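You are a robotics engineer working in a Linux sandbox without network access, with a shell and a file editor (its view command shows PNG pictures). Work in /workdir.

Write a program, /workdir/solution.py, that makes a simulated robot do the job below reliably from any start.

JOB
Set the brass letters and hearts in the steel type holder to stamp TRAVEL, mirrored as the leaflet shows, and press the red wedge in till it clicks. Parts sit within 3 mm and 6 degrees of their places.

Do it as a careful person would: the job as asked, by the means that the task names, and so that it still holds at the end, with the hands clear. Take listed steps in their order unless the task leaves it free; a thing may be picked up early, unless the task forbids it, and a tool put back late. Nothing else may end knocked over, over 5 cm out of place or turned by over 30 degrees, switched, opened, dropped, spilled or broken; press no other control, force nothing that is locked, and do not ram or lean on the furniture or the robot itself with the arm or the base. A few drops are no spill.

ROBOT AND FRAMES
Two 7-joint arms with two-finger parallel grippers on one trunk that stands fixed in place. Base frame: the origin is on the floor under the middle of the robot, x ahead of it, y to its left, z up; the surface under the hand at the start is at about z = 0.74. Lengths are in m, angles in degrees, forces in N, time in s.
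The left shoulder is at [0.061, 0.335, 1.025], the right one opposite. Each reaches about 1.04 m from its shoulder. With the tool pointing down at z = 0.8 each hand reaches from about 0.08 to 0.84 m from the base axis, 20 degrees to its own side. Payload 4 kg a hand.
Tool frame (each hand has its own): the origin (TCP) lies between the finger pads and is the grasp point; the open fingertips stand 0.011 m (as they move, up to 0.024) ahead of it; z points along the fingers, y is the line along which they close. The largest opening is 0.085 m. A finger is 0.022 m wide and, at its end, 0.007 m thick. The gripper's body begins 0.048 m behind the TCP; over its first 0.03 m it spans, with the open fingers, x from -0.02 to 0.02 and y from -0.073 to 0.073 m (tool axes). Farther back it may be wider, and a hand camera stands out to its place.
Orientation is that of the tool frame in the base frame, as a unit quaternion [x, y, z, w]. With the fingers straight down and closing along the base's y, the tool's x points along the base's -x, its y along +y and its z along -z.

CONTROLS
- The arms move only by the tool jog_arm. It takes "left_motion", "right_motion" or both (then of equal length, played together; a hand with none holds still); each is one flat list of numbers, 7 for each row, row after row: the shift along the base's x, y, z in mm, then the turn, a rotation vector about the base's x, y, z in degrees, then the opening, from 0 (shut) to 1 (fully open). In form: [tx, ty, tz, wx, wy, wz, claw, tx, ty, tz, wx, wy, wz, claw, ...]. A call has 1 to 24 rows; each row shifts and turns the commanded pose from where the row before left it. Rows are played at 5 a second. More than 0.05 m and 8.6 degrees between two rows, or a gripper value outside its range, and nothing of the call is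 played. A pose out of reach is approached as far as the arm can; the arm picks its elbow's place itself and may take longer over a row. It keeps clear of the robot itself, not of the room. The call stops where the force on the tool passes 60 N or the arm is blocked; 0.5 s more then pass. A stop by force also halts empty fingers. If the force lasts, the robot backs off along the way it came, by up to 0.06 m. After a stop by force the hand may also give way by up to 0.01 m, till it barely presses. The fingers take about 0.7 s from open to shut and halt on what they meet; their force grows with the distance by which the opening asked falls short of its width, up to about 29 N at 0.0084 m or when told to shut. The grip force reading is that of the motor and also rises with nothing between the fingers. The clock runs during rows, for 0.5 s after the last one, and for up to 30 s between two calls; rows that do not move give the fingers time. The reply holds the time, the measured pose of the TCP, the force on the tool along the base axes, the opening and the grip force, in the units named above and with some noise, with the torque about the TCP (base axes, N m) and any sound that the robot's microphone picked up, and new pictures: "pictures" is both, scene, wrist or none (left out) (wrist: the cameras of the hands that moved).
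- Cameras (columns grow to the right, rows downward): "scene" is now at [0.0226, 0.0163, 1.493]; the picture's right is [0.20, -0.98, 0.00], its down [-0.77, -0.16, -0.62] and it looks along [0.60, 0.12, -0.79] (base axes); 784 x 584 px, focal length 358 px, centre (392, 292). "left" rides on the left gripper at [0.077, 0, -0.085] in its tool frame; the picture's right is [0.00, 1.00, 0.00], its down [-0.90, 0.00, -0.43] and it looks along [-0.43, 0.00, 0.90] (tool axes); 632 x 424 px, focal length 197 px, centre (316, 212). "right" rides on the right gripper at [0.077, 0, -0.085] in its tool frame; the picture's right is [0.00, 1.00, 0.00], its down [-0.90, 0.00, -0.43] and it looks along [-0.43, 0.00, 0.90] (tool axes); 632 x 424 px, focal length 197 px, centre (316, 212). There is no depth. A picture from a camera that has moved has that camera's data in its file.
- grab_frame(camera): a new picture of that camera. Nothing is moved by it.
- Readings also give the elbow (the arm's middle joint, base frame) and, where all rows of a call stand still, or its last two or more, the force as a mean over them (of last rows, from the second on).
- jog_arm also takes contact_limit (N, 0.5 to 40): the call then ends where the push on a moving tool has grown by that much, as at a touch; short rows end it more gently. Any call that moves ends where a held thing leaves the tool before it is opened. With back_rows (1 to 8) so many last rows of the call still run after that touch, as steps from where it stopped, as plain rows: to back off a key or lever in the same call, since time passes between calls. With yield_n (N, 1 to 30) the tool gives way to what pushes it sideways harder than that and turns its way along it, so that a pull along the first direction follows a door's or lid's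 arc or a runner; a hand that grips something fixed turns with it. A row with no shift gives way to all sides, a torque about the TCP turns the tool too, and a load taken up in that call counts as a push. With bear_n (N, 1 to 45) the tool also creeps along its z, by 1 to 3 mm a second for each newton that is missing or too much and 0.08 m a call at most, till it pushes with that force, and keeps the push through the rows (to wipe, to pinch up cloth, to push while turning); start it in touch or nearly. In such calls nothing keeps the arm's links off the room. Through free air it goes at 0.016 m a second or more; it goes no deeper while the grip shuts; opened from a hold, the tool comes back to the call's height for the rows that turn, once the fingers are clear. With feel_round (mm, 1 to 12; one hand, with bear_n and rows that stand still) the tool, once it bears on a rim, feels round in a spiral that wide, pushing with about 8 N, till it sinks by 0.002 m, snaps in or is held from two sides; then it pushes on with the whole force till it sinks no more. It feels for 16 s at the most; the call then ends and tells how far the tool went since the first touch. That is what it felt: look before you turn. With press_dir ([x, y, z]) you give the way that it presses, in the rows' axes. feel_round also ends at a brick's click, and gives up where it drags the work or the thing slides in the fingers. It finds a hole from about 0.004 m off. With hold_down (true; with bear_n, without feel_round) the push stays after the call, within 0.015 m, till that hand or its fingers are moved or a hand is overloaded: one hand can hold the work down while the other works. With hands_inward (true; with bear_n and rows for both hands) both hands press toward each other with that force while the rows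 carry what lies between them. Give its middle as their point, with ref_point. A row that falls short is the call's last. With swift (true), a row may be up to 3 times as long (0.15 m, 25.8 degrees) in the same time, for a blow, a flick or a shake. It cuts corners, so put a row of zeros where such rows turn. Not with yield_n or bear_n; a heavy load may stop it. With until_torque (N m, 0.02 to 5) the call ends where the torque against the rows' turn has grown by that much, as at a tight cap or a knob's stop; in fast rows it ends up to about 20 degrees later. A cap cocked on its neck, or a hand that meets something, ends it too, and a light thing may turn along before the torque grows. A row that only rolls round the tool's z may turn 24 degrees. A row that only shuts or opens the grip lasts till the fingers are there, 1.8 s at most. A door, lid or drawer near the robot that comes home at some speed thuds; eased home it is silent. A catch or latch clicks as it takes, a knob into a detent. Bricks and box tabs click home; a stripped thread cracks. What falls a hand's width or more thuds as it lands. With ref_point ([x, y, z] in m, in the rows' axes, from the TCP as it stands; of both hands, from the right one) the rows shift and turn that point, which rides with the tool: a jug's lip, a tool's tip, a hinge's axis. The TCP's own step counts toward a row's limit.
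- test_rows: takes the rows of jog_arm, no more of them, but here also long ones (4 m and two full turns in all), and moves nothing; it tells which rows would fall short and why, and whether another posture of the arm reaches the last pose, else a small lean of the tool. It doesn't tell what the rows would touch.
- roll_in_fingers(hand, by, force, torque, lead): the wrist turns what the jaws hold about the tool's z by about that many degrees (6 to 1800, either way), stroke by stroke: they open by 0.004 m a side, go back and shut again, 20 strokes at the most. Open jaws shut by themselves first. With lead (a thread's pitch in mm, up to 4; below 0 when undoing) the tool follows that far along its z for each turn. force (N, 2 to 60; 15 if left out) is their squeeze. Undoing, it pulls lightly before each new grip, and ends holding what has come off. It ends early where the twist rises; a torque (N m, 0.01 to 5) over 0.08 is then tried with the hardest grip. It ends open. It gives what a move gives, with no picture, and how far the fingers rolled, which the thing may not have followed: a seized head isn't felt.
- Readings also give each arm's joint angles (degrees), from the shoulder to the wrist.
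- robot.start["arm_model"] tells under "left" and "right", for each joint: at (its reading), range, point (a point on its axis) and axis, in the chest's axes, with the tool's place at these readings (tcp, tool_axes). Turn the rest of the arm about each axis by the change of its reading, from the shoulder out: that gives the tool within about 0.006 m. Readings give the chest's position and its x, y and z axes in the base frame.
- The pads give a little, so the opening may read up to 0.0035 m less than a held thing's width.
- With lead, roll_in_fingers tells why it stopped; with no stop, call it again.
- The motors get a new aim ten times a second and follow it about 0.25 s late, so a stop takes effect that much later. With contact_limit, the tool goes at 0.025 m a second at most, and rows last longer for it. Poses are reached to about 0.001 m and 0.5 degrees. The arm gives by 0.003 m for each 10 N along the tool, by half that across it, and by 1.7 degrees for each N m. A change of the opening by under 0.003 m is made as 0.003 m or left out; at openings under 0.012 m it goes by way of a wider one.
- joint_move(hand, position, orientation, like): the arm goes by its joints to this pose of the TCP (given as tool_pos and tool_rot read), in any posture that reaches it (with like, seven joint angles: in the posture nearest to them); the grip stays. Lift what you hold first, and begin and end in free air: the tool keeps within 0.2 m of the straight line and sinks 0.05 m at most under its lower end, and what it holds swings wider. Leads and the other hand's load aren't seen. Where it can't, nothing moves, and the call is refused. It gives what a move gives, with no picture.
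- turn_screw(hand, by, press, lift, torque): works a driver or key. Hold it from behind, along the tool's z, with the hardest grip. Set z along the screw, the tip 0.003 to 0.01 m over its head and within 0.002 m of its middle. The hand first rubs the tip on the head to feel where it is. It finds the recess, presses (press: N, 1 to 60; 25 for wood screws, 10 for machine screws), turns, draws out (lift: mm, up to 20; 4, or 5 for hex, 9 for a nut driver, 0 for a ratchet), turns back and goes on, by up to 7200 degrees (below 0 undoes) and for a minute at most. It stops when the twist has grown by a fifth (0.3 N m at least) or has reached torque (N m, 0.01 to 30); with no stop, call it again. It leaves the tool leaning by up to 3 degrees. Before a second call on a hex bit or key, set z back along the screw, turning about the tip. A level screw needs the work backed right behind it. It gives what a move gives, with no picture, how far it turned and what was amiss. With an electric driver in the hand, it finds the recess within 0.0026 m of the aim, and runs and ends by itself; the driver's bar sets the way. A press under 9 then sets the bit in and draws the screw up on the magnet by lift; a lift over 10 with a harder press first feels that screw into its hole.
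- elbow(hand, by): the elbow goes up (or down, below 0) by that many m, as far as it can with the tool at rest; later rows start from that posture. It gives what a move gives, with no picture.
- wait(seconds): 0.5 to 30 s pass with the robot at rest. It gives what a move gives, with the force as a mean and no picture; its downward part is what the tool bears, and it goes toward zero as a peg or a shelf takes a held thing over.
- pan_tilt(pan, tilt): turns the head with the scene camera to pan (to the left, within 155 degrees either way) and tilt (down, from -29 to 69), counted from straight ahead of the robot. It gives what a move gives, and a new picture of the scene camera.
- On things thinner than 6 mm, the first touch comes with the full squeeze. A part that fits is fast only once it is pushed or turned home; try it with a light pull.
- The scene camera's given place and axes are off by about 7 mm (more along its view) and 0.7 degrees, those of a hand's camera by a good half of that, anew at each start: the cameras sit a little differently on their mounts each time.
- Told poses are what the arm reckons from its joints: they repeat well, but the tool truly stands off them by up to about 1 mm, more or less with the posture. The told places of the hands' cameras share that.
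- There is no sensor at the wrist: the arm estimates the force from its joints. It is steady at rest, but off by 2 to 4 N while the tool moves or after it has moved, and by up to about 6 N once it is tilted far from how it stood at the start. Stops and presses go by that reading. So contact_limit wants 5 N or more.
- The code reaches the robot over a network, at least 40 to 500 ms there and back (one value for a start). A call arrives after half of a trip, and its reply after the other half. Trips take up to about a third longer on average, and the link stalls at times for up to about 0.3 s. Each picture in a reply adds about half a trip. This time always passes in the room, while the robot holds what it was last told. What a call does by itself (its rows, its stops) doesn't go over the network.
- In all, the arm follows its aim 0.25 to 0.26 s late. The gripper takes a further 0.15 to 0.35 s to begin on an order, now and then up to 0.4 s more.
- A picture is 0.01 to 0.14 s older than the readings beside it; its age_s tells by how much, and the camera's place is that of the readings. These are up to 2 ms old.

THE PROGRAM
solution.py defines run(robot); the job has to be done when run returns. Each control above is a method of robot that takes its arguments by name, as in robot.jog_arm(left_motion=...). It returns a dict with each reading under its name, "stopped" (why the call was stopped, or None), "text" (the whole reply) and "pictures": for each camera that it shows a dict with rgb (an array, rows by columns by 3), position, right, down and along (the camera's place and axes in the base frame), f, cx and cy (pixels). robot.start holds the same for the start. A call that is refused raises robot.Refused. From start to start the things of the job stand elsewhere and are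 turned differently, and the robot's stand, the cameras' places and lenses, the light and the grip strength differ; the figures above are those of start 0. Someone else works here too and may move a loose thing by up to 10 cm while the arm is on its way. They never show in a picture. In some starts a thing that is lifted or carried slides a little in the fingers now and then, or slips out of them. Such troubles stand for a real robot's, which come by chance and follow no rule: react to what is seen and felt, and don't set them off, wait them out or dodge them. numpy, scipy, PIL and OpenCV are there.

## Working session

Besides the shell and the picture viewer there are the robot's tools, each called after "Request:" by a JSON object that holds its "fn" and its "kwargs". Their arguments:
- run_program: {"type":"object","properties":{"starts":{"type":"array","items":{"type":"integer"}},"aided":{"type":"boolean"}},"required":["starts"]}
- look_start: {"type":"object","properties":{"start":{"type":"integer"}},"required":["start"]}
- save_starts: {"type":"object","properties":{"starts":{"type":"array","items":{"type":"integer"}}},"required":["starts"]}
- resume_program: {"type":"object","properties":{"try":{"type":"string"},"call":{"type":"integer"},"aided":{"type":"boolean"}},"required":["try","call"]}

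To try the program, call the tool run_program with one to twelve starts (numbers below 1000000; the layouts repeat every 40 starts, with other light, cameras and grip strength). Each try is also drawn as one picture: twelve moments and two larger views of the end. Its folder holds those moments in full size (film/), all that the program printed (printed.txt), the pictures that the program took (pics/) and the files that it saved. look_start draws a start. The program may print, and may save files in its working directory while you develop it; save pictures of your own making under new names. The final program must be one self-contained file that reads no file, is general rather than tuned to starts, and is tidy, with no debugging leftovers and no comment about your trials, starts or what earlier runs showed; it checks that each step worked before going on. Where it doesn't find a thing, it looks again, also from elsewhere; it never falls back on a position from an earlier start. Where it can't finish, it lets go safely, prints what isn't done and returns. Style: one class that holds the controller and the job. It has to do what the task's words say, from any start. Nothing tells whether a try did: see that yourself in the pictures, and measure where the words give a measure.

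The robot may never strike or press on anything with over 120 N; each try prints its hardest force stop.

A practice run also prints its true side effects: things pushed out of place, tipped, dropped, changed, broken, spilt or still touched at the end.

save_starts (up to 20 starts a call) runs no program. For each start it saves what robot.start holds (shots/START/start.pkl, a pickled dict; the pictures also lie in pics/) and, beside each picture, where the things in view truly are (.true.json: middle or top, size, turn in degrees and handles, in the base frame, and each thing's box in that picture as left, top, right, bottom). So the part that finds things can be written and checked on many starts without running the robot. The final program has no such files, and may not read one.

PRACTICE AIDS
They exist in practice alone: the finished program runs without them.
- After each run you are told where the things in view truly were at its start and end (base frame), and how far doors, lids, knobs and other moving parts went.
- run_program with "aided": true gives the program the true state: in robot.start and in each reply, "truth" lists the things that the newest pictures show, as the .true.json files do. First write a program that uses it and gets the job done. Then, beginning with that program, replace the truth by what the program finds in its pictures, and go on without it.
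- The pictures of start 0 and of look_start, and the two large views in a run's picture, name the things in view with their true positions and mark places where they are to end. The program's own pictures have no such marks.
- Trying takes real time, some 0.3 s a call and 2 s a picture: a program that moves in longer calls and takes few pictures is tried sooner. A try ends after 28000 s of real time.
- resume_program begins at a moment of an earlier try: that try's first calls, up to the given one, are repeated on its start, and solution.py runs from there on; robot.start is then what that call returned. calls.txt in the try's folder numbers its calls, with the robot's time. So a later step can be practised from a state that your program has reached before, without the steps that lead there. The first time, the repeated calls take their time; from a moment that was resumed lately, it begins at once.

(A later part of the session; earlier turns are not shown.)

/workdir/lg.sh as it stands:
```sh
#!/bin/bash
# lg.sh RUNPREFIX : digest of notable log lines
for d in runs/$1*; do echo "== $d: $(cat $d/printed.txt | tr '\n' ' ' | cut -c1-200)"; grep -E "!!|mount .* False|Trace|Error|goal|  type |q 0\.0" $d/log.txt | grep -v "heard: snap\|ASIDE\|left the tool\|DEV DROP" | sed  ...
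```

Request:
{"fn": "run_program", "kwargs": {"starts": [43,9,6,11,12,13], "aided": true}}

```text
start 43: the program ran to its end; ended at 1201 s after 604 calls; force stops 0; side effects: none; picture: runs/018_start43/film.png
truly, at the start (base frame, m): brass heart middle [0.514, 0.336, 0.752], turned 115.0 degrees; letter l type middle [0.62, 0.151, 0.752], turned 125.0 degrees; letter e type middle [0.461, -0.14, 0.752], turned -88.0 degrees; letter v type middle [0.653, 0.235, 0.752], turned -94.0 degrees; letter a type middle [0.672, 0.003, 0.752], turned 68.0 degrees; letter r type middle [0.623, 0.052, 0.752], turned 179.0 degrees; letter t type middle [0.494, -0.31, 0.752], turned 93.0 degrees; brass heart middle [0.609, -0.232, 0.752], turned -108.0 degrees; locking wedge middle [0.609, 0.231, 0.748], turned -173.0 degrees; letter k type middle [0.555, -0.19, 0.752], turned -88.0 degrees; letter f type middle [0.655, -0.12, 0.752], turned -93.0 degrees; heart figure middle [0.52, 0.45, 0.769], turned -90.0 degrees; letter y type middle [0.667, 0.18, 0.752], turned -86.0 degrees; steel type holder middle [0.56, 0.018, 0.749], turned -90.0 degrees; birthday candle middle [0.625, 0.44, 0.785], turned 180.0 degrees; corner post middle [0.55, -0.43, 0.798], turned -90.0 degrees
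truly, at the end (base frame, m): brass heart middle [0.56, -0.074, 0.76], turned -90.0 degrees; letter l type middle [0.56, 0.035, 0.76], turned -89.0 degrees; letter e type middle [0.56, 0.018, 0.76], turned -89.0 degrees; letter v type middle [0.56, 0.0, 0.76], turned -89.0 degrees; letter a type middle [0.56, -0.021, 0.76], turned -89.0 degrees; letter r type middle [0.56, -0.04, 0.76], turned -89.0 degrees; letter t type middle [0.56, -0.058, 0.76], turned -90.0 degrees; brass heart middle [0.56, 0.051, 0.76], turned -90.0 degrees; locking wedge middle [0.56, -0.091, 0.759], turned -90.0 degrees; brass candle cup middle [0.355, 0.518, 0.752], turned 180.0 degrees; brass candle cup middle [0.355, 0.59, 0.752], turned 180.0 degrees; brass candle cup middle [0.355, 0.446, 0.752], turned 180.0 degrees; brass candle cup middle [0.415, 0.554, 0.752], turned 180.0 degrees; brass candle cup middle [0.415, 0.482, 0.752], turned 180.0 degrees; five figure middle [0.52, 0.518, 0.776], turned -90.0 degrees; corner post middle [0.55, -0.49, 0.798], turned -90.0 degrees
TRAVEL is set, and the wedge has clicked. 8
pics 127 cpu 50

start 9: the program ran to its end; ended at 1165 s after 530 calls; force stops 0; side effects: none; picture: runs/018_start9/film.png
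truly, at the start (base frame, m): brass heart middle [0.675, 0.189, 0.752], turned 82.0 degrees; letter l type middle [0.544, -0.027, 0.752], turned 13.0 degrees; letter e type middle [0.543, -0.157, 0.752], turned -148.0 degrees; letter v type middle [0.454, 0.114, 0.752], turned -25.0 degrees; letter a type middle [0.47, -0.06, 0.752], turned 56.0 degrees; letter r type middle [0.872, 0.115, 0.752], turned -165.0 degrees; letter t type middle [0.454, -0.206, 0.752], turned -172.0 degrees; brass heart middle [0.696, -0.352, 0.752], turned -31.0 degrees; locking wedge middle [0.708, -0.21, 0.748], turned 150.0 degrees; letter y type middle [0.717, 0.13, 0.752], turned -86.0 degrees; letter k type middle [0.605, -0.24, 0.752], turned -88.0 degrees; steel type holder middle [0.61, -0.032, 0.749], turned -90.0 degrees; letter p type middle [0.717, 0.01, 0.752], turned -88.0 degrees; heart figure middle [0.57, 0.4, 0.769], turned -90.0 degrees; corner post middle [0.6, -0.48, 0.798], turned -90.0 degrees; birthday candle middle [0.675, 0.39, 0.785], turned 180.0 degrees
truly, at the end (base frame, m): brass heart middle [0.61, 0.0, 0.76], turned -90.0 degrees; letter l type middle [0.61, -0.016, 0.76], turned -90.0 degrees; letter e type middle [0.61, -0.033, 0.76], turned -90.0 degrees; letter v type middle [0.61, -0.051, 0.76], turned -90.0 degrees; letter a type middle [0.61, -0.071, 0.76], turned -90.0 degrees; letter r type middle [0.61, -0.091, 0.76], turned -90.0 degrees; letter t type middle [0.61, -0.108, 0.76], turned -90.0 degrees; brass heart middle [0.61, -0.124, 0.76], turned -90.0 degrees; locking wedge middle [0.61, -0.141, 0.759], turned -89.0 degrees; brass candle cup middle [0.405, 0.54, 0.752], turned 180.0 degrees; brass candle cup middle [0.405, 0.468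, 0.752], turned 180.0 degrees; brass candle cup middle [0.465, 0.504, 0.752], turned 180.0 degrees; brass candle cup middle [0.405, 0.396, 0.752], turned 180.0 degrees; brass candle cup middle [0.465, 0.432, 0.752], turned 180.0 degrees; flower figure middle [0.57, 0.536, 0.773], turned -90.0 degrees; five figure middle [0.57, 0.468, 0.776], turned -90.0 degrees
TRAVEL is set, and the wedge has clicked. 8
pics 109 cpu 43

start 6: the program ran to its end; ended at 1590 s after 865 calls; force stops 0; side effects: none; picture: runs/018_start6/film.png
truly, at the start (base frame, m): brass heart middle [0.748, 0.39, 0.752], turned -125.0 degrees; letter l type middle [0.81, 0.047, 0.752], turned 172.0 degrees; letter e type middle [0.591, 0.025, 0.752], turned 180.0 degrees; letter v type middle [0.718, 0.34, 0.752], turned 136.0 degrees; letter a type middle [0.689, -0.174, 0.752], turned 74.0 degrees; letter r type middle [0.74, 0.29, 0.752], turned 157.0 degrees; letter t type middle [0.629, 0.01, 0.752], turned 119.0 degrees; brass heart middle [0.768, -0.142, 0.752], turned -31.0 degrees; locking wedge middle [0.537, 0.168, 0.748], turned -94.0 degrees; brass candle cup middle [0.505, 0.618, 0.752], turned 180.0 degrees; brass candle cup middle [0.505, 0.546, 0.752], turned 180.0 degrees; letter k type middle [0.705, -0.09, 0.752], turned -88.0 degrees; brass candle cup middle [0.505, 0.69, 0.752], turned 180.0 degrees; brass candle cup middle [0.565, 0.582, 0.752], turned 180.0 degrees; brass candle cup middle [0.565, 0.654, 0.752], turned 180.0 degrees; corner post middle [0.7, -0.33, 0.798], turned -90.0 degrees
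truly, at the end (base frame, m): brass heart middle [0.719, 0.024, 0.76], turned -87.0 degrees; letter l type middle [0.715, 0.133, 0.76], turned -88.0 degrees; letter e type middle [0.715, 0.116, 0.76], turned -88.0 degrees; letter v type middle [0.716, 0.097, 0.76], turned -88.0 degrees; letter a type middle [0.717, 0.077, 0.76], turned -88.0 degrees; letter r type middle [0.718, 0.058, 0.76], turned -88.0 degrees; letter t type middle [0.719, 0.041, 0.76], turned -88.0 degrees; brass heart middle [0.714, 0.149, 0.76], turned -88.0 degrees; locking wedge middle [0.719, 0.007, 0.76], turned 92.0 degrees; brass candle cup middle [0.505, 0.546, 0.752], turned 180.0 degrees; brass candle cup middle [0.505, 0.618, 0.752], turned 180.0 degrees; brass candle cup middle [0.565, 0.582, 0.752], turned 180.0 degrees; brass candle cup middle [0.505, 0.69, 0.752], turned 180.0 degrees; brass candle cup middle [0.565, 0.654, 0.752], turned 180.0 degrees; heart figure middle [0.67, 0.55, 0.769], turned -90.0 degrees; five figure middle [0.67, 0.618, 0.776], turned -90.0 degrees
Not finished: no hand can take the wedge.
pics 224 cpu 80

start 11: the program ran to its end; ended at 757 s after 451 calls; force stops 0; side effects: none; picture: runs/018_start11/film.png
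truly, at the start (base frame, m): brass heart middle [0.645, 0.39, 0.752], turned 161.0 degrees; letter l type middle [0.479, 0.189, 0.752], turned 122.0 degrees; letter e type middle [0.61, -0.065, 0.752], turned 155.0 degrees; letter v type middle [0.486, 0.084, 0.752], turned -85.0 degrees; letter a type middle [0.674, 0.265, 0.752], turned -33.0 degrees; letter r type middle [0.636, 0.141, 0.752], turned -150.0 degrees; letter t type middle [0.693, 0.17, 0.752], turned -49.0 degrees; brass heart middle [0.618, 0.274, 0.752], turned -161.0 degrees; locking wedge middle [0.619, -0.163, 0.748], turned 144.0 degrees; corner post middle [0.55, -0.28, 0.798], turned -90.0 degrees; corner post middle [0.61, -0.28, 0.798], turned -90.0 degrees; letter k type middle [0.555, -0.04, 0.752], turned -88.0 degrees; corner post middle [0.55, -0.34, 0.798], turned -90.0 degrees; corner post middle [0.61, -0.34, 0.798], turned -90.0 degrees; letter y type middle [0.667, 0.33, 0.752], turned -86.0 degrees; post holder middle [0.58, -0.31, 0.75], turned -90.0 degrees
truly, at the end (base frame, m): brass heart middle [0.558, 0.076, 0.76], turned -89.0 degrees; letter l type middle [0.556, 0.184, 0.76], turned -89.0 degrees; letter e type middle [0.556, 0.168, 0.76], turned -89.0 degrees; letter v type middle [0.557, 0.149, 0.76], turned -89.0 degrees; letter a type middle [0.557, 0.129, 0.76], turned -89.0 degrees; letter r type middle [0.558, 0.11, 0.76], turned -89.0 degrees; letter t type middle [0.558, 0.092, 0.76], turned -89.0 degrees; brass heart middle [0.556, 0.2, 0.76], turned -89.0 degrees; locking wedge middle [0.559, 0.059, 0.759], turned -89.0 degrees; brass candle cup middle [0.355, 0.596, 0.752], turned 180.0 degrees; brass candle cup middle [0.415, 0.632, 0.752],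 turned 180.0 degrees; brass candle cup middle [0.355, 0.668, 0.752], turned 180.0 degrees; heart figure middle [0.52, 0.6, 0.769], turned -90.0 degrees; brass candle cup middle [0.415, 0.704, 0.752], turned 180.0 degrees; five figure middle [0.52, 0.668, 0.776], turned -90.0 degrees; brass candle cup middle [0.355, 0.74, 0.752], turned 180.0 degrees
TRAVEL is set, and the wedge has clicked. 8
pics 87 cpu 39

start 12: the program ran to its end; ended at 1931 s after 1144 calls; force stops 0; side effects: none; picture: runs/018_start12/film.png
truly, at the start (base frame, m): brass heart middle [0.624, 0.138, 0.752], turned 137.0 degrees; letter l type middle [0.604, 0.27, 0.752], turned 20.0 degrees; letter e type middle [0.641, -0.094, 0.752], turned -172.0 degrees; letter v type middle [0.659, 0.22, 0.752], turned -98.0 degrees; letter a type middle [0.404, -0.335, 0.752], turned -114.0 degrees; letter r type middle [0.491, 0.052, 0.752], turned -100.0 degrees; letter t type middle [0.728, -0.063, 0.752], turned 147.0 degrees; brass heart middle [0.482, -0.069, 0.752], turned -6.0 degrees; locking wedge middle [0.633, -0.258, 0.748], turned -141.0 degrees; letter k type middle [0.555, -0.24, 0.752], turned -88.0 degrees; corner post middle [0.55, -0.48, 0.798], turned -90.0 degrees; corner post middle [0.61, -0.48, 0.798], turned -90.0 degrees; letter f type middle [0.655, -0.17, 0.752], turned -93.0 degrees; letter y type middle [0.667, 0.13, 0.752], turned -86.0 degrees; star panel middle [0.725, -0.458, 0.789], turned -90.0 degrees; corner post middle [0.55, -0.54, 0.798], turned -90.0 degrees
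truly, at the end (base frame, m): brass heart middle [0.624, 0.138, 0.752], turned 137.0 degrees; letter l type middle [0.561, -0.015, 0.76], turned -90.0 degrees; letter e type middle [0.561, -0.032, 0.76], turned -90.0 degrees; letter v type middle [0.561, -0.05, 0.76], turned -90.0 degrees; letter a type middle [0.415, -0.318, 0.752], turned -119.0 degrees; letter r type middle [0.491, 0.052, 0.752], turned -100.0 degrees; letter t type middle [0.728, -0.063, 0.752], turned 147.0 degrees; brass heart middle [0.56, 0.001, 0.76], turned -90.0 degrees; locking wedge middle [0.633, -0.258, 0.748], turned -141.0 degrees; brass candle cup middle [0.355, 0.54, 0.752], turned -180.0 degrees; brass candle cup middle [0.355, 0.468, 0.752], turned -180.0 degrees; brass candle cup middle [0.415, 0.504, 0.752], turned -180.0 degrees; brass candle cup middle [0.415, 0.432, 0.752], turned -180.0 degrees; brass candle cup middle [0.355, 0.396, 0.752], turned -180.0 degrees; flower figure middle [0.52, 0.536, 0.773], turned -90.0 degrees; five figure middle [0.52, 0.468, 0.776], turned -90.0 degrees
pics 203 cpu 119

start 13: the program ran to its end; ended at 1058 s after 621 calls; force stops 0; side effects: none; picture: runs/018_start13/film.png
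truly, at the start (base frame, m): brass heart middle [0.614, 0.402, 0.752], turned -124.0 degrees; letter l type middle [0.5, 0.01, 0.752], turned 116.0 degrees; letter e type middle [0.602, -0.193, 0.752], turned -37.0 degrees; letter v type middle [0.43, 0.159, 0.752], turned -70.0 degrees; letter a type middle [0.707, 0.082, 0.752], turned 116.0 degrees; letter r type middle [0.66, 0.432, 0.752], turned 137.0 degrees; letter t type middle [0.621, 0.107, 0.752], turned 31.0 degrees; brass heart middle [0.617, 0.248, 0.752], turned 158.0 degrees; locking wedge middle [0.435, -0.076, 0.748], turned -54.0 degrees; corner post middle [0.55, -0.33, 0.798], turned -90.0 degrees; corner post middle [0.61, -0.33, 0.798], turned -90.0 degrees; corner post middle [0.55, -0.39, 0.798], turned -90.0 degrees; letter k type middle [0.555, -0.09, 0.752], turned -88.0 degrees; corner post middle [0.61, -0.39, 0.798], turned -90.0 degrees; post holder middle [0.58, -0.36, 0.75], turned -90.0 degrees; star panel middle [0.725, -0.308, 0.789], turned -90.0 degrees
truly, at the end (base frame, m): brass heart middle [0.56, 0.027, 0.76], turned -90.0 degrees; letter l type middle [0.56, 0.135, 0.76], turned -90.0 degrees; letter e type middle [0.56, 0.119, 0.76], turned -90.0 degrees; letter v type middle [0.56, 0.1, 0.76], turned -90.0 degrees; letter a type middle [0.56, 0.08, 0.76], turned -90.0 degrees; letter r type middle [0.56, 0.061, 0.76], turned -90.0 degrees; letter t type middle [0.56, 0.043, 0.76], turned -90.0 degrees; brass heart middle [0.56, 0.151, 0.76], turned -90.0 degrees; locking wedge middle [0.56, 0.01, 0.759], turned 90.0 degrees; brass candle cup middle [0.355, 0.546, 0.752], turned 180.0 degrees; brass candle cup middle [0.355, 0.618, 0.752], turned 180.0 degrees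; brass candle cup middle [0.415, 0.582, 0.752], turned 180.0 degrees; brass candle cup middle [0.415, 0.654, 0.752], turned 180.0 degrees; heart figure middle [0.52, 0.55, 0.769], turned -90.0 degrees; brass candle cup middle [0.355, 0.69, 0.752], turned 180.0 degrees; five figure middle [0.52, 0.618, 0.776], turned -90.0 degrees
TRAVEL is set, and the wedge has clicked. 8
pics 130 cpu 48
```

```bash
cd /workdir; ./lg.sh 018_start6 170 40; ./lg.sh 018_start12 170 24; grep -h "carve\|COUNT" runs/018_start{43,9,11,13}/log.txt | sed 's/array//g; s/  */ /g' | cut -c1-170
```

```text
== runs/018_start6: Not finished: no hand can take the wedge. pics 224 cpu 80 
 112.4 PLAN heart right goal [ 0.768 -0.142 0.752] cost 8.3 yaw -121 lean 12 open 28 match 0.98 err, 0, 0, 0, 0, tilt, 0 [17. 58. 18.]
 177.6 PLAN L left goal [0.809 0.047 0.752] cost 9.5 yaw 171 lean 25 open 35 match 0.99 err, -1, 0, 0, -1, tilt, 0 [24. 60. 7.]
 220.1 !! LOST L [0.71 0.128 0.824]
 244.6 !! carve L 5 [0.71 0.114 0.752] [30., 23., 15.], 0.76, -90, err, 0, 5, 12, 0, tilt, 90
 251.0 PLAN L left goal [0.71 0.114 0.768] cost 13.7 yaw -90 lean 0 open 36 match 0.00 err, 0, 5, 12, 0, tilt, 90 [35. 64. 33.]
 263.1 !! LOST L [0.709 0.115 0.789]
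 265.8 !! TAKE FAILED None 0.0321
 267.7 !! COUNT FELL 1 0 pic 34
 267.7 !! no plan/confirm
 291.2 !! LOST heart [0.709 0.178 0.825]
 319.5 type heart 4 [0.801 0.236 0.748] [-0.94, -0.34, 0. ], [-1., -0., 0.], -0.85, err, -1, 0, 0, -83, tilt, 90
 323.1 PLAN heart left goal [0.802 0.236 0.748] cost 1.0 yaw 20 lean 35 open 35 match -0.89 err, 0, 0, 0, -83, tilt, 90 [ 2. 65. 4.]
 425.8 !! carve L 5 [0.715 0.113 0.752] [30., 23., 17.], 0.76, -90, err, -2, 5, 12, 0, tilt, 90
 428.8 PLAN L left goal [0.713 0.114 0.768] cost 13.9 yaw 90 lean 0 open 36 match 0.00 err, -2, 5, 12, 0, tilt, 90 [17. 59. 16.]
 436.1 !! LOST L [0.713 0.113 0.789]
 438.7 !! TAKE FAILED None 0.0321
 455.1 !! carve L 5 [0.713 0.114 0.752] [35., 22., 17.], 0.76, -90, err, -1, 6, 12, 0, tilt, 90
 460.0 PLAN L left goal [0.718 0.115 0.768] cost 14.8 yaw -90 lean 12 open 35 match 0.00 err, -1, 6, 12, 0, tilt, 90 [45. 61. 45.]
 470.1 !! LOST L [0.718 0.121 0.789]
 473.0 !! TAKE FAILED None 0.0321
 489.9 !! carve L 5 [0.718 0.115 0.752] [29., 23., 17.], 0.76, -90, err, -1, 5, 12, -2, tilt, 90
 493.3 PLAN L left goal [0.713 0.114 0.768] cost 14.8 yaw 90 lean 12 open 36 match 0.00 err, -1, 5, 12, -2, tilt, 90 [23. 58. 33.]
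 511.6 !! LOST L [0.48 0.005 0.788]
 530.2 type L 5 [0.479 0.004 0.748] [ 0.02, -1. , 0. ], [1., 0., 0.], -0.88, err, -1, 1, 0, -88, tilt, 90
 536.4 PLAN L left goal [0.479 0.004 0.748] cost 1.0 yaw 92 lean 35 open 35 match -0.79 err, -1, 1, 0, -88, tilt, 90 [44. 40. 22.]
 689.4 PLAN A right goal [ 0.689 -0.175 0.752] cost 7.1 yaw -106 lean 0 open 35 match 0.99 err, 0, -1, 0, 0, tilt, 0 [31. 51. 26.]
 783.6 !! LOST R [0.736 0.292 0.825]
 812.2 !! LOST R [0.708 0.057 0.825]
 837.7 !! carve R 5 [0.716 0.055 0.752] [24., 27., 20.], 0.76, -88, err, -1, 2, 7, -2, tilt, 33
 846.1 PLAN R left goal [0.715 0.054 0.77 ] cost 14.9 yaw -88 lean 12 open 40 match 0.00 err, -1, 2, 7, -2, tilt, 33 [35. 65. 21.]
 857.5 !! play left False None [] [22.4, 66.7, 16.1, 42.1, -27.9, 69.9, -98.7] 0.0232
 858.9 !! play left False None [-2.6 0.7 -6.6] [22.4, 65.2, 16.3, 40.8, -27.4, 73.1, -99.7] 0.0227
 999.4 type wedge 5 [0.536 0.168 0.748] [0.07, 1. , 0. ], [-1., 0., 0.], -0.55, err, -1, 0, 0, 180, tilt, 90
1002.5 PLAN wedge left goal [0.536 0.168 0.748] cost 0.7 yaw 86 lean 55 open 35 match -0.28 err, -1, 0, 0, 180, tilt, 90 [ -0. 40. -16.]
1042.0 type wedge 5 [0.479 0. 0.75 ] [0., 0., 1.], [0., 0., 1.], -0.38, err, -1, 0, 0, -180, tilt, 0
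1108.3 !! play left False stopped in row 3 left hand: the arm was blocked; the commanded pose is now the measured one [ 4.7 0.5 44.6] [20.8, 70.7, -5.5, 31.3, -3.5, 73.0,
1134.2 !! carve wedge 4 [ 0.72 -0. 0.752] [18., 25., 18.], 0.76, -88, err, 1, -1, 9, -180, tilt, 0
1175.1 type wedge 1 [0.98 0.139 0.751] None
1175.1 !! carve wedge 2 [0.98 0.139 0.751] None
1194.9 type wedge 1 [0.961 0.136 0.75 ] None
1113.0 LINE 8 heart(-0.2,0.9,1) L(-0.3,0.5,-1) E(-0.3,0.4,-1) V(-0.5,0.1,-1) A(-0.5,-0.0,-0) R(-0.5,0.2,-0) T(-0.5,0.2,-1) heart(0.6,0.1,-0)
== runs/018_start12: pics 203 cpu 119 
 37.5 mount right False 7 [0. 0. 0. 0. 0. 0.]
 107.8 PLAN heart left goal [ 0.482 -0.069 0.752] cost 9.2 yaw -6 lean 12 open 35 match 0.99 err, 0, 0, 0, 0, tilt, 0 [32. 53. -9.]
 126.1 !! LOST heart [0.4 0.01 0.85]
 153.0 type heart 5 [ 0.427 -0.084 0.748] [-0.47, 0.88, 0. ], [-1., -0., 0.], -0.79, err, 0, -1, 0, 86, tilt, 90
 159.1 PLAN heart left goal [ 0.427 -0.084 0.748] cost 0.8 yaw -62 lean 35 open 35 match -0.70 err, 0, -1, 0, 86, tilt, 90 [70. 51. 28.]
 187.3 !! play left False None [-0.8 -3.4 41.2] [46.7, 76.2, -48.8, 52.4, 66.5, 117.5, 175.2] 0.022
 199.6 !! LOST heart [ 0.415 -0.019 0.784]
 233.2 type heart 5 [0.464 0.038 0.748] [0.32, 0.95, 0. ], [-1., -0., 0.], -0.69, err, 0, -1, 0, 84, tilt, 90
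 240.4 PLAN heart left goal [0.463 0.038 0.748] cost 7.8 yaw 70 lean 0 open 35 match -0.57 err, 0, -1, 0, 83, tilt, 90 [ -1. 49. -48.]
 275.7 type heart 5 [0.42 0. 0.748] [-0., 1., 0.], [-1., -0., 0.], -0.92, err, 0, -1, 0, 85, tilt, 90
 278.8 PLAN heart left goal [ 0.42 -0. 0.748] cost 0.7 yaw 89 lean 55 open 35 match -0.76 err, 0, -1, 0, 84, tilt, 90 [ 7. 40. -40.]
 375.5 !! LOST L [ 0.568 -0.01 0.84 ]
 406.1 type L 5 [ 0.629 -0.074 0.752] [-0.15, 0.99, 0. ], [ 0., -1., 0.], -0.71, err, 0, -1, 0, 180, tilt, 90
 409.5 PLAN L left goal [ 0.629 -0.073 0.752] cost 1.1 yaw -82 lean 35 open 30 match -0.77 err, 1, 0, 0, 179, tilt, 90 [40. 66. -6.]
 418.9 !! LOST L [ 0.626 -0.059 0.771]
 421.8 !! TAKE FAILED None 0.026
 452.2 type L 5 [ 0.683 -0.035 0.752] [-0.19, 0.98, 0. ], [ 0., -1., 0.], -1.08, err, 0, 0, 0, -180, tilt, 90
 462.8 PLAN L left goal [ 0.683 -0.036 0.752] cost 1.0 yaw -78 lean 35 open 30 match -0.79 err, 0, -1, 0, -179, tilt, 90 [38. 62. 4.]
 477.8 !! LOST L [ 0.68 -0.021 0.802]
 480.4 !! TAKE FAILED None 0.026
 507.4 type L 5 [ 0.682 -0.035 0.752] [-0.2 , 0.98, 0. ], [ 0., -1., 0.], -1.19, err, 0, -1, 0, 180, tilt, 90
 517.5 PLAN L left goal [ 0.682 -0.036 0.752] cost 0.8 yaw 102 lean 55 open 30 match -1.19 err, 0, -1, 0, 180, tilt, 90 [ 21. 68. -28.]
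 536.9 !! LOST L [ 0.678 -0.015 0.796]
 564.8 type L 5 [ 0.674 -0.031 0.752] None
1905.2 LINE 4 heart(-1.1,-0.6,1) L(-1.0,-0.1,1) E(-0.9,0.1,0) V(-1.0,-0.0,0)
 306.1 !! carve L 5 [0.472 0.006 0.752] (([23., 27., 29.]), (0.741), -90, ('err', 1, 0, 3, 11, 'tilt', 180))
 586.1 !! carve V 5 [ 0.56 -0.012 0.752] (([30., 27., 18.]), (0.76), -90, ('err', 0, 5, 6, 3, 'tilt', 56))
 152.9 !! carve L 5 [0.559 0.098 0.752] (([23., 26., 17.]), (0.76), -89, ('err', 0, 3, 8, -180, 'tilt', 180))
 379.7 !! carve A 3 [0.685 0.049 0.752] (([25., 27., 30.]), (0.741), -90, ('err', 2, 1, 6, -25, 'tilt', 90))
```

```bash
cd /workdir; awk '$1>1040 && $1<1160' runs/018_start6/log.txt | sed 's/array//g; s/  */ /g' | cut -c1-220 | head -40; echo; awk '$1>220 && $1<292' runs/018_start6/log.txt | sed 's/array//g; s/  */ /g' | cut -c1-200; cat crop.py
```

```text
1042.0 pic 129 left ['look_at', 'examine', 'find']
1042.0 type wedge 5 [0.479 0. 0.75 ] (([0., 0., 1.]), ([0., 0., 1.]), (-0.38), ('err', -1, 0, 0, -180, 'tilt', 0))
1045.4 pic 130 left ['look_at', 'confirm']
1045.4 PLAN wedge left insert [0.479 0. 0.75 ] cost 2.2 yaw 86 lean 12 open 35 match -0.26 ('err', -1, 0, 0, 180, 'tilt', 0) [26. 40. -8.]
1063.2 pic 131 left ['glance_at_holder', 'insert']
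1063.2 holder q 0.164 moved [-0.4 -0.1] -0.1 ('err', [-1.0, -1.0], (0.6))
1068.6 down [1.1 0.1 1.1] [-0.8 -1.3 1.4] None
1075.1 pic 132 left ['view_holder', 'read_line']
1075.1 holder q 0.187 moved [0.3 0.3] -0.4 ('err', [-0.7, -0.4], (0.2))
1075.1 LINE 8 heart(-0.1,0.1,2) L(-0.1,-0.3,-0) E(-0.1,-0.2,-0) V(-0.3,-0.4,0) A(-0.4,-0.3,1) R(-0.5,0.1,0) T(-0.4,0.2,0) heart(-0.2,-0.1,-0)
1086.8 press [ -0.1 0.2 -11.2] [-2.32 0.14 3.2 ] False
1088.0 press [ -0.1 0.2 -11.3] [-3.4 0.74 5.74] False
1089.4 press [ -0.5 0.5 -11.4] [-4.55 1.43 8.26] False
1090.6 press [ -0.3 0.5 -11.5] [-6.47 2.3 11.92] False
1091.9 press [ -0.9 0.5 -11.7] [-6.3 2.72 13.62] False
1093.1 press [ -1. 0.6 -11.9] [-8.73 4.31 16.87] False
1094.3 press [ -1.7 0.8 -12.6] [-9.13 5.18 19.65] False
1095.6 press [ -1.9 0.8 -12.6] [-10.33 5.44 22.5 ] False
1096.8 press [ -1.8 0.9 -12.7] [-11.47 5.89 25.01] False
1098.0 press [ -1.8 0.9 -12.7] [-13.05 6.67 28.19] False
1099.2 press [ -1.8 0.9 -12.8] [-14.38 7.32 30.97] False
1100.5 press [ -1.8 1. -12.8] [-15.59 7.87 33.38] False
1101.7 press [ -1.7 1. -12.9] [-17.35 8.72 37.01] False
1102.9 press [ -1.7 1.1 -12.9] [-18.54 9.26 39.42] False
1104.1 press [ -0. 3.8 -13. ] [-13.95 8.05 40.58] False
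1105.4 press [ -0. 3.8 -13. ] [-15.28 8.59 43. ] False
1106.6 press [ -0. 3.9 -13. ] [-17.07 9.49 46.51] False
1108.3 !! play left False stopped in row 3 (left hand): the arm was blocked; the commanded pose is now the measured one [ 4.7 0.5 44.6] [20.8, 70.7, -5.5, 31.3, -3.5, 73.0, 67.0] 0.0
1113.0 pic 133 left ['view_holder', 'read_line']
1113.0 holder q 0.177 moved [1.9 2.6] 1.3 ('err', [-0.8, -1.6], (0.5))
1113.0 LINE 8 heart(-0.2,0.9,1) L(-0.3,0.5,-1) E(-0.3,0.4,-1) V(-0.5,0.1,-1) A(-0.5,-0.0,-0) R(-0.5,0.2,-0) T(-0.5,0.2,-1) heart(0.6,0.1,-0)
1123.8 pic 134 right ['look_at', 'examine', 'find']
1127.6 pic 135 right ['look_at', 'examine', 'find']
1130.3 pic 136 right ['look_at', 'examine', 'find']
1134.2 pic 137 right ['look_at', 'examine', 'find']
1134.2 !! carve wedge 4 [ 0.72 -0. 0.752] (([18., 25., 18.]), (0.76), -88, ('err', 1, -1, 9, -180, 'tilt', 0))
1144.0 pic 138 left ['look_at', 'find']
1153.1 pic 139 right ['look_at', 'find']
1155.6 pic 140 right ['look_at', 'find']

 220.1 !! DEV DROP L [0.71 0.128 0.825]
 220.1 !! ASIDE
 220.1 !! LOST L [0.71 0.128 0.824]
 226.5 pic 26 left ['view_holder', 'read_line']
 226.5 holder q 0.200 moved [ 0.3 -0.3] -0.1 ('err', [-0.6, -0.7], (0.1))
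 229.0 pic 27 left ['view_holder', 'read_line']
 229.0 holder q 0.186 moved [-0.4 -0.2] 0.1 ('err', [-1.0, -0.9], (0.2))
 229.0 LINE 1 heart(0.1,0.4,-0)
 231.4 pic 28 left ['look_at', 'examine', 'find']
 233.7 pic 29 left ['look_at', 'examine', 'find']
 236.3 pic 30 left ['look_at', 'examine', 'find']
 240.8 pic 31 left ['look_at', 'examine', 'find']
 244.6 pic 32 left ['look_at', 'examine', 'find']
 244.6 !! carve L 5 [0.71 0.114 0.752] (([30., 23., 15.]), (0.76), -90, ('err', 0, 5, 12, 0, 'tilt', 90))
 251.0 pic 33 left ['look_at', 'confirm']
 251.0 PLAN L left goal [0.71 0.114 0.768] cost 13.7 yaw -90 lean 0 open 36 match 0.00 ('err', 0, 5, 12, 0, 'tilt', 90) [35. 64. 33.]
 263.1 !! LOST L [0.709 0.115 0.789]
 265.8 !! TAKE FAILED None 0.0321
 267.7 pic 34 left ['look_at', 'examine', 'find']
 267.7 !! COUNT FELL 1 0 pic 34
 267.7 !! no plan/confirm
 273.7 pic 35 left ['look_at', 'confirm']
 273.7 PLAN heart left insert [0.715 0.15 0.76 ] cost 2.0 yaw 89 lean 0 open 35 match 0.98 ('err', 0, 0, 0, 0, 'tilt', 0) [12. 62. -1.]
 291.2 !! DEV DROP heart [0.709 0.177 0.825]
 291.2 !! ASIDE
 291.2 !! LOST heart [0.709 0.178 0.825]
# crop.py run x y z ids... : zoomed crops round a point
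import sys,pickle,numpy as np,cv2,build
from PIL import Image
m=build.module(); b=build.bare(m); V=pickle.load(open(f'runs/{sys.argv[1]}/views.pkl','rb')); p=np.array(list(map(float,sys.argv[2:5]))); A=[];B=[]
for i in map(int,sys.argv[5:]):
    k=V[i]; b.mount[k['camera']]=k['mount']; v=b.develop(k['camera'],k['pic']); c=b.project(v,p)
    f=lambda a:cv2.resize(cv2.getRectSubPix(a,(80,80),tuple(c)),None,fx=3.3,fy=3.3,interpolation=cv2.INTER_CUBIC)
    a=f(np.clip(v.rgb*1.4,0,255).astype(np.uint8)); cv2.putText(a,str(i),(4,18),0,.6,(255,0,255),2); A.append(a)
    B.append(f(np.dstack([np.clip(v.gold,0,255),np.clip(v.gold,0,255),np.clip(v.brassiness>m.BRASS,0,1)*90]).astype(np.uint8)))
Image.fromarray(np.vstack([np.hstack(A),np.hstack(B)])).save('tmp/a.png')
```

```bash
cd /workdir; awk '$1>560' runs/018_start12/log.txt | grep -v "  pic\|holder q" | sed 's/array//g; s/  */ /g' | cut -c1-190 | head -60
```

```text
 564.8 type L 5 [ 0.674 -0.031 0.752] None
 564.8 !! carve L 5 [ 0.674 -0.031 0.752] (([26., 23., 31.]), (0.741), -90, ('err', -1, -1, 5, 82, 'tilt', 90))
 568.8 PLAN L right goal [ 0.674 -0.031 0.756] cost 12.6 yaw -90 lean 0 open 36 match 0.00 ('err', -1, -1, 5, 82, 'tilt', 90) [ -1. 76. -77.]
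 606.9 type L 5 [0.42 0.001 0.752] (([0.01, 1. , 0. ]), ([ 0., -1., 0.]), (-0.85), ('err', 0, 0, 0, 180, 'tilt', 90))
 611.3 PLAN L right goal [0.42 0.001 0.752] cost 0.5 yaw -91 lean 35 open 30 match -0.76 ('err', 0, 0, 0, 179, 'tilt', 90) [ -6. 68. -82.]
 641.3 PLAN L right insert [0.42 0.001 0.752] cost 2.2 yaw 179 lean 12 open 35 match 0.99 ('err', 0, 0, 0, 0, 'tilt', 0) [ 25. 40. -37.]
 663.5 !! DEV DROP L [ 0.56 -0.064 0.843]
 663.5 !! ASIDE
 663.5 !! LOST L [ 0.56 -0.064 0.843]
 669.9 LINE 1 heart(-0.2,-0.3,-0) L(49.5,-4.1,0)
 679.3 PLAN L right goal [ 0.556 -0.065 0.76 ] cost 10.3 yaw -179 lean 12 open 30 match 0.93 ('err', -2, -1, -5, 0, 'tilt', 11) [ 8. 45. -36.]
 709.7 PLAN L right insert [0.424 0. 0.752] cost 0.8 yaw -88 lean 6 open 35 match 0.99 ('err', 0, 0, 0, 0, 'tilt', 0) [ 4. 49. -55.]
 728.8 down [ 2.7 -0.4 -0.2] [-4.1 0.8 -0.9] None
 731.2 slid [ 0.1 -0. 0.4] [-2.7 -1.1 -3.3] None
 737.6 LINE 2 heart(-0.2,0.7,-1) L(-0.1,1.0,-0)
 743.8 PLAN E right insert [ 0.643 -0.099 0.752] cost 5.4 yaw -166 lean 18 open 35 match 0.96 ('err', 0, 0, 0, -1, 'tilt', 0) [ 2. 53. -40.]
 769.3 down [ 2.7 -0.4 0.2] [ 0.5 -0.5 0.5] None
 771.8 slid [-0.2 -0.2 -0.1] [-1.6 -1.2 -0.9] None
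 778.2 LINE 3 heart(-0.4,-0.1,0) L(-0.3,0.3,-0) E(-0.3,0.2,-1)
 788.2 PLAN V left goal [0.66 0.22 0.752] cost 7.0 yaw 172 lean 0 open 33 match 0.99 ('err', 1, 0, 0, 0, 'tilt', 0) [20. 44. 16.]
 813.1 PLAN V left goal [ 0.42 -0. 0.752] cost 7.0 yaw 180 lean 0 open 33 match 0.99 ('err', 0, 0, 0, 0, 'tilt', 0) [62. 35. 18.]
 833.5 !! DEV DROP V [ 0.42 -0. 0.825]
 833.5 !! LOST V [0.42 0. 0.825]
 855.0 type V 5 [0.371 0.006 0.752] (([-1. , 0.01, 0. ]), ([ 0., -1., 0.]), (-0.9), ('err', 1, 0, 0, -179, 'tilt', 90))
 863.5 PLAN V left goal [0.371 0.006 0.752] cost 0.5 yaw -1 lean 35 open 33 match -0.79 ('err', 1, 0, 0, -180, 'tilt', 90) [ 25. 37. -16.]
 877.2 !! play left False stopped in row 11 (left hand): the held thing left the tool; the commanded pose is now the measured one [-10.2 -0.2 41.3] [5.1, 67.5, -43.4, 65.6, 4.5, 82.3, 126.5]
 877.2 !! LOST V [0.428 0.006 0.826]
 903.9 type V 5 [ 0.394 -0.059 0.752] (([-0.82, 0.57, 0. ]), ([ 0., -1., 0.]), (-0.97), ('err', 1, -1, 1, 78, 'tilt', 90))
 906.5 PLAN V left goal [ 0.394 -0.059 0.751] cost 0.6 yaw -34 lean 35 open 33 match -0.72 ('err', 1, -1, 1, 79, 'tilt', 90) [70. 54. 40.]
 953.8 PLAN V left goal [0.421 0.001 0.752] cost 7.1 yaw 66 lean 0 open 35 match 0.99 ('err', 1, 0, 0, 0, 'tilt', 0) [47. 38. 21.]
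 979.6 PLAN V left goal [0.42 0. 0.752] cost 7.0 yaw -180 lean 0 open 33 match 0.99 ('err', 1, -1, 0, 0, 'tilt', 0) [82. 43. 51.]
 999.8 PLAN V left goal [ 0.42 -0.001 0.752] cost 7.0 yaw -180 lean 0 open 33 match 0.99 ('err', 1, 0, 0, 0, 'tilt', 0) [82. 42. 51.]
1013.7 !! play left False stopped in row 4 (left hand): the held thing left the tool; the commanded pose is now the measured one [-0.3 0.2 0.1] [71.4, 48.1, 48.0, 97.9, -43.1, 54.0, -6.3] 0.
1013.7 !! LOST V [ 0.419 -0.001 0.806]
1016.5 !! TAKE FAILED None 0.0288
1023.5 PLAN V left goal [ 0.418 -0.001 0.752] cost 7.0 yaw 94 lean 0 open 35 match 0.98 ('err', 0, 0, 0, 0, 'tilt', 0) [53. 34. 26.]
1047.6 PLAN V left goal [ 0.42 -0. 0.752] cost 7.0 yaw 90 lean 0 open 35 match 0.99 ('err', 0, 0, 0, 0, 'tilt', 0) [51. 36. 24.]
1066.7 PLAN V left goal [ 0.42 -0.001 0.752] cost 7.0 yaw 90 lean 0 open 35 match 0.98 ('err', 0, -1, 0, 0, 'tilt', 0) [52. 36. 25.]
1091.7 PLAN V left goal [0.42 0. 0.752] cost 7.0 yaw 90 lean 0 open 35 match 0.99 ('err', 0, 0, 0, 0, 'tilt', 0) [51. 36. 24.]
1116.3 PLAN V left goal [ 0.42 -0. 0.752] cost 7.0 yaw 90 lean 0 open 35 match 0.99 ('err', 0, 0, 0, 0, 'tilt', 0) [51. 36. 24.]
1138.9 PLAN V left goal [ 0.42 -0. 0.752] cost 7.0 yaw 90 lean 0 open 35 match 0.99 ('err', 0, 0, 0, 0, 'tilt', 0) [51. 36. 23.]
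1161.5 PLAN V left goal [0.42 0. 0.752] cost 7.0 yaw 90 lean 0 open 35 match 0.99 ('err', 0, -1, 0, 0, 'tilt', 0) [50. 36. 22.]
1181.8 PLAN V left goal [ 0.42 -0.001 0.752] cost 7.0 yaw 89 lean 0 open 35 match 0.98 ('err', 0, 0, 0, -1, 'tilt', 0) [50. 36. 23.]
1207.4 PLAN V left goal [ 0.42 -0.001 0.752] cost 7.0 yaw 90 lean 0 open 35 match 0.99 ('err', 0, -1, 0, 0, 'tilt', 0) [50. 36. 22.]
1229.7 !! DEV DROP V [ 0.42 -0. 0.825]
1229.7 !! LOST V [ 0.42 -0.001 0.825]
1252.4 type V 5 [0.48 0.007 0.752] (([0.6, 0.8, 0. ]), ([-1., 0., 0.]), (-0.86), ('err', 0, 0, 0, 170, 'tilt', 90))
1257.6 PLAN V left goal [0.48 0.007 0.75 ] cost 1.3 yaw -127 lean 35 open 35 match -0.80 ('err', 0, 0, 0, 170, 'tilt', 90) [75. 56. 58.]
1292.9 PLAN V left goal [ 0.42 -0. 0.752] cost 7.2 yaw 53 lean 0 open 35 match 0.99 ('err', 0, 0, 0, 0, 'tilt', 0) [ 26. 40. -10.]
1319.1 PLAN V left goal [0.42 0. 0.752] cost 7.0 yaw -1 lean 0 open 33 match 0.99 ('err', 0, 0, 0, -1, 'tilt', 0) [ 24. 48. -24.]
1342.1 PLAN V left goal [ 0.421 -0.001 0.752] cost 7.0 yaw -0 lean 0 open 33 match 0.99 ('err', 0, -1, 0, 0, 'tilt', 0) [ 23. 48. -25.]
1367.8 PLAN V left goal [ 0.421 -0.001 0.752] cost 7.0 yaw 0 lean 0 open 33 match 0.99 ('err', 1, -1, 0, 0, 'tilt', 0) [ 23. 49. -26.]
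1394.3 PLAN V left goal [ 0.42 -0.001 0.752] cost 7.0 yaw 0 lean 0 open 33 match 0.99 ('err', 0, -1, 0, 0, 'tilt', 0) [ 22. 48. -27.]
1418.9 PLAN V left goal [ 0.42 -0.001 0.752] cost 7.0 yaw -0 lean 0 open 33 match 0.99 ('err', 1, -1, 0, 0, 'tilt', 0) [ 22. 49. -28.]
1438.9 PLAN V left goal [ 0.42 -0. 0.752] cost 7.0 yaw 0 lean 0 open 33 match 0.99 ('err', 0, 0, 0, 0, 'tilt', 0) [ 22. 49. -28.]
1464.8 PLAN V left goal [ 0.42 -0. 0.752] cost 7.0 yaw -0 lean 0 open 33 match 0.99 ('err', 0, 0, 0, 0, 'tilt', 0) [ 22. 49. -28.]
1490.5 PLAN V left goal [ 0.419 -0. 0.752] cost 7.0 yaw -0 lean 0 open 33 match 0.99 ('err', 0, 0, 0, 0, 'tilt', 0) [ 21. 49. -30.]
1498.5 !! play left False stopped in row 4 (left hand): the held thing left the tool; the commanded pose is now the measured one [0.5 0.1 0. ] [24.8, 44.5, -28.4, 95.6, 27.2, 46.9, 114.7] 0.
1498.5 !! LOST V [ 0.42 -0. 0.805]
1501.3 !! TAKE FAILED None 0.0288
```

```bash
cd /workdir; grep -n "" runs/018_start6/calls.txt | awk -F: '{print}' | sed -n '1,3p' | cut -c1-200; awk '{for(i=1;i<=NF;i++) if($i ~ /^(25[0-9]|26[0-6])\.[0-9]/){print;break}}' runs/018_start6/calls.txt | cut -c1-220 | head -14; awk '{for(i=1;i<=NF;i++) if($i ~ /^10(7[5-9]|8[0-7])\.[0-9]/){print;break}}' runs/018_start6/calls.txt | cut -c1-200 | head -14; python crop.py 018_start6 0.712 0.112 0.76 28 29 30 31 32 34
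```

```text
1:1 5.4 s jog_arm
2:2 11.1 s jog_arm
3:3 12.8 s jog_arm
127 251.0 s jog_arm
128 251.1 s grab_frame
129 253.3 s jog_arm
130 254.3 s jog_arm
131 255.4 s jog_arm
132 256.4 s jog_arm
133 258.2 s jog_arm
134 259.3 s jog_arm
135 260.3 s jog_arm
136 261.3 s jog_arm
137 263.1 s jog_arm
138 264.6 s jog_arm
139 265.8 s jog_arm
623 1075.1 s jog_arm
624 1075.2 s grab_frame
625 1079.8 s jog_arm
626 1080.8 s jog_arm
627 1081.8 s jog_arm
628 1082.8 s jog_arm
629 1085.5 s jog_arm
630 1086.8 s jog_arm
```

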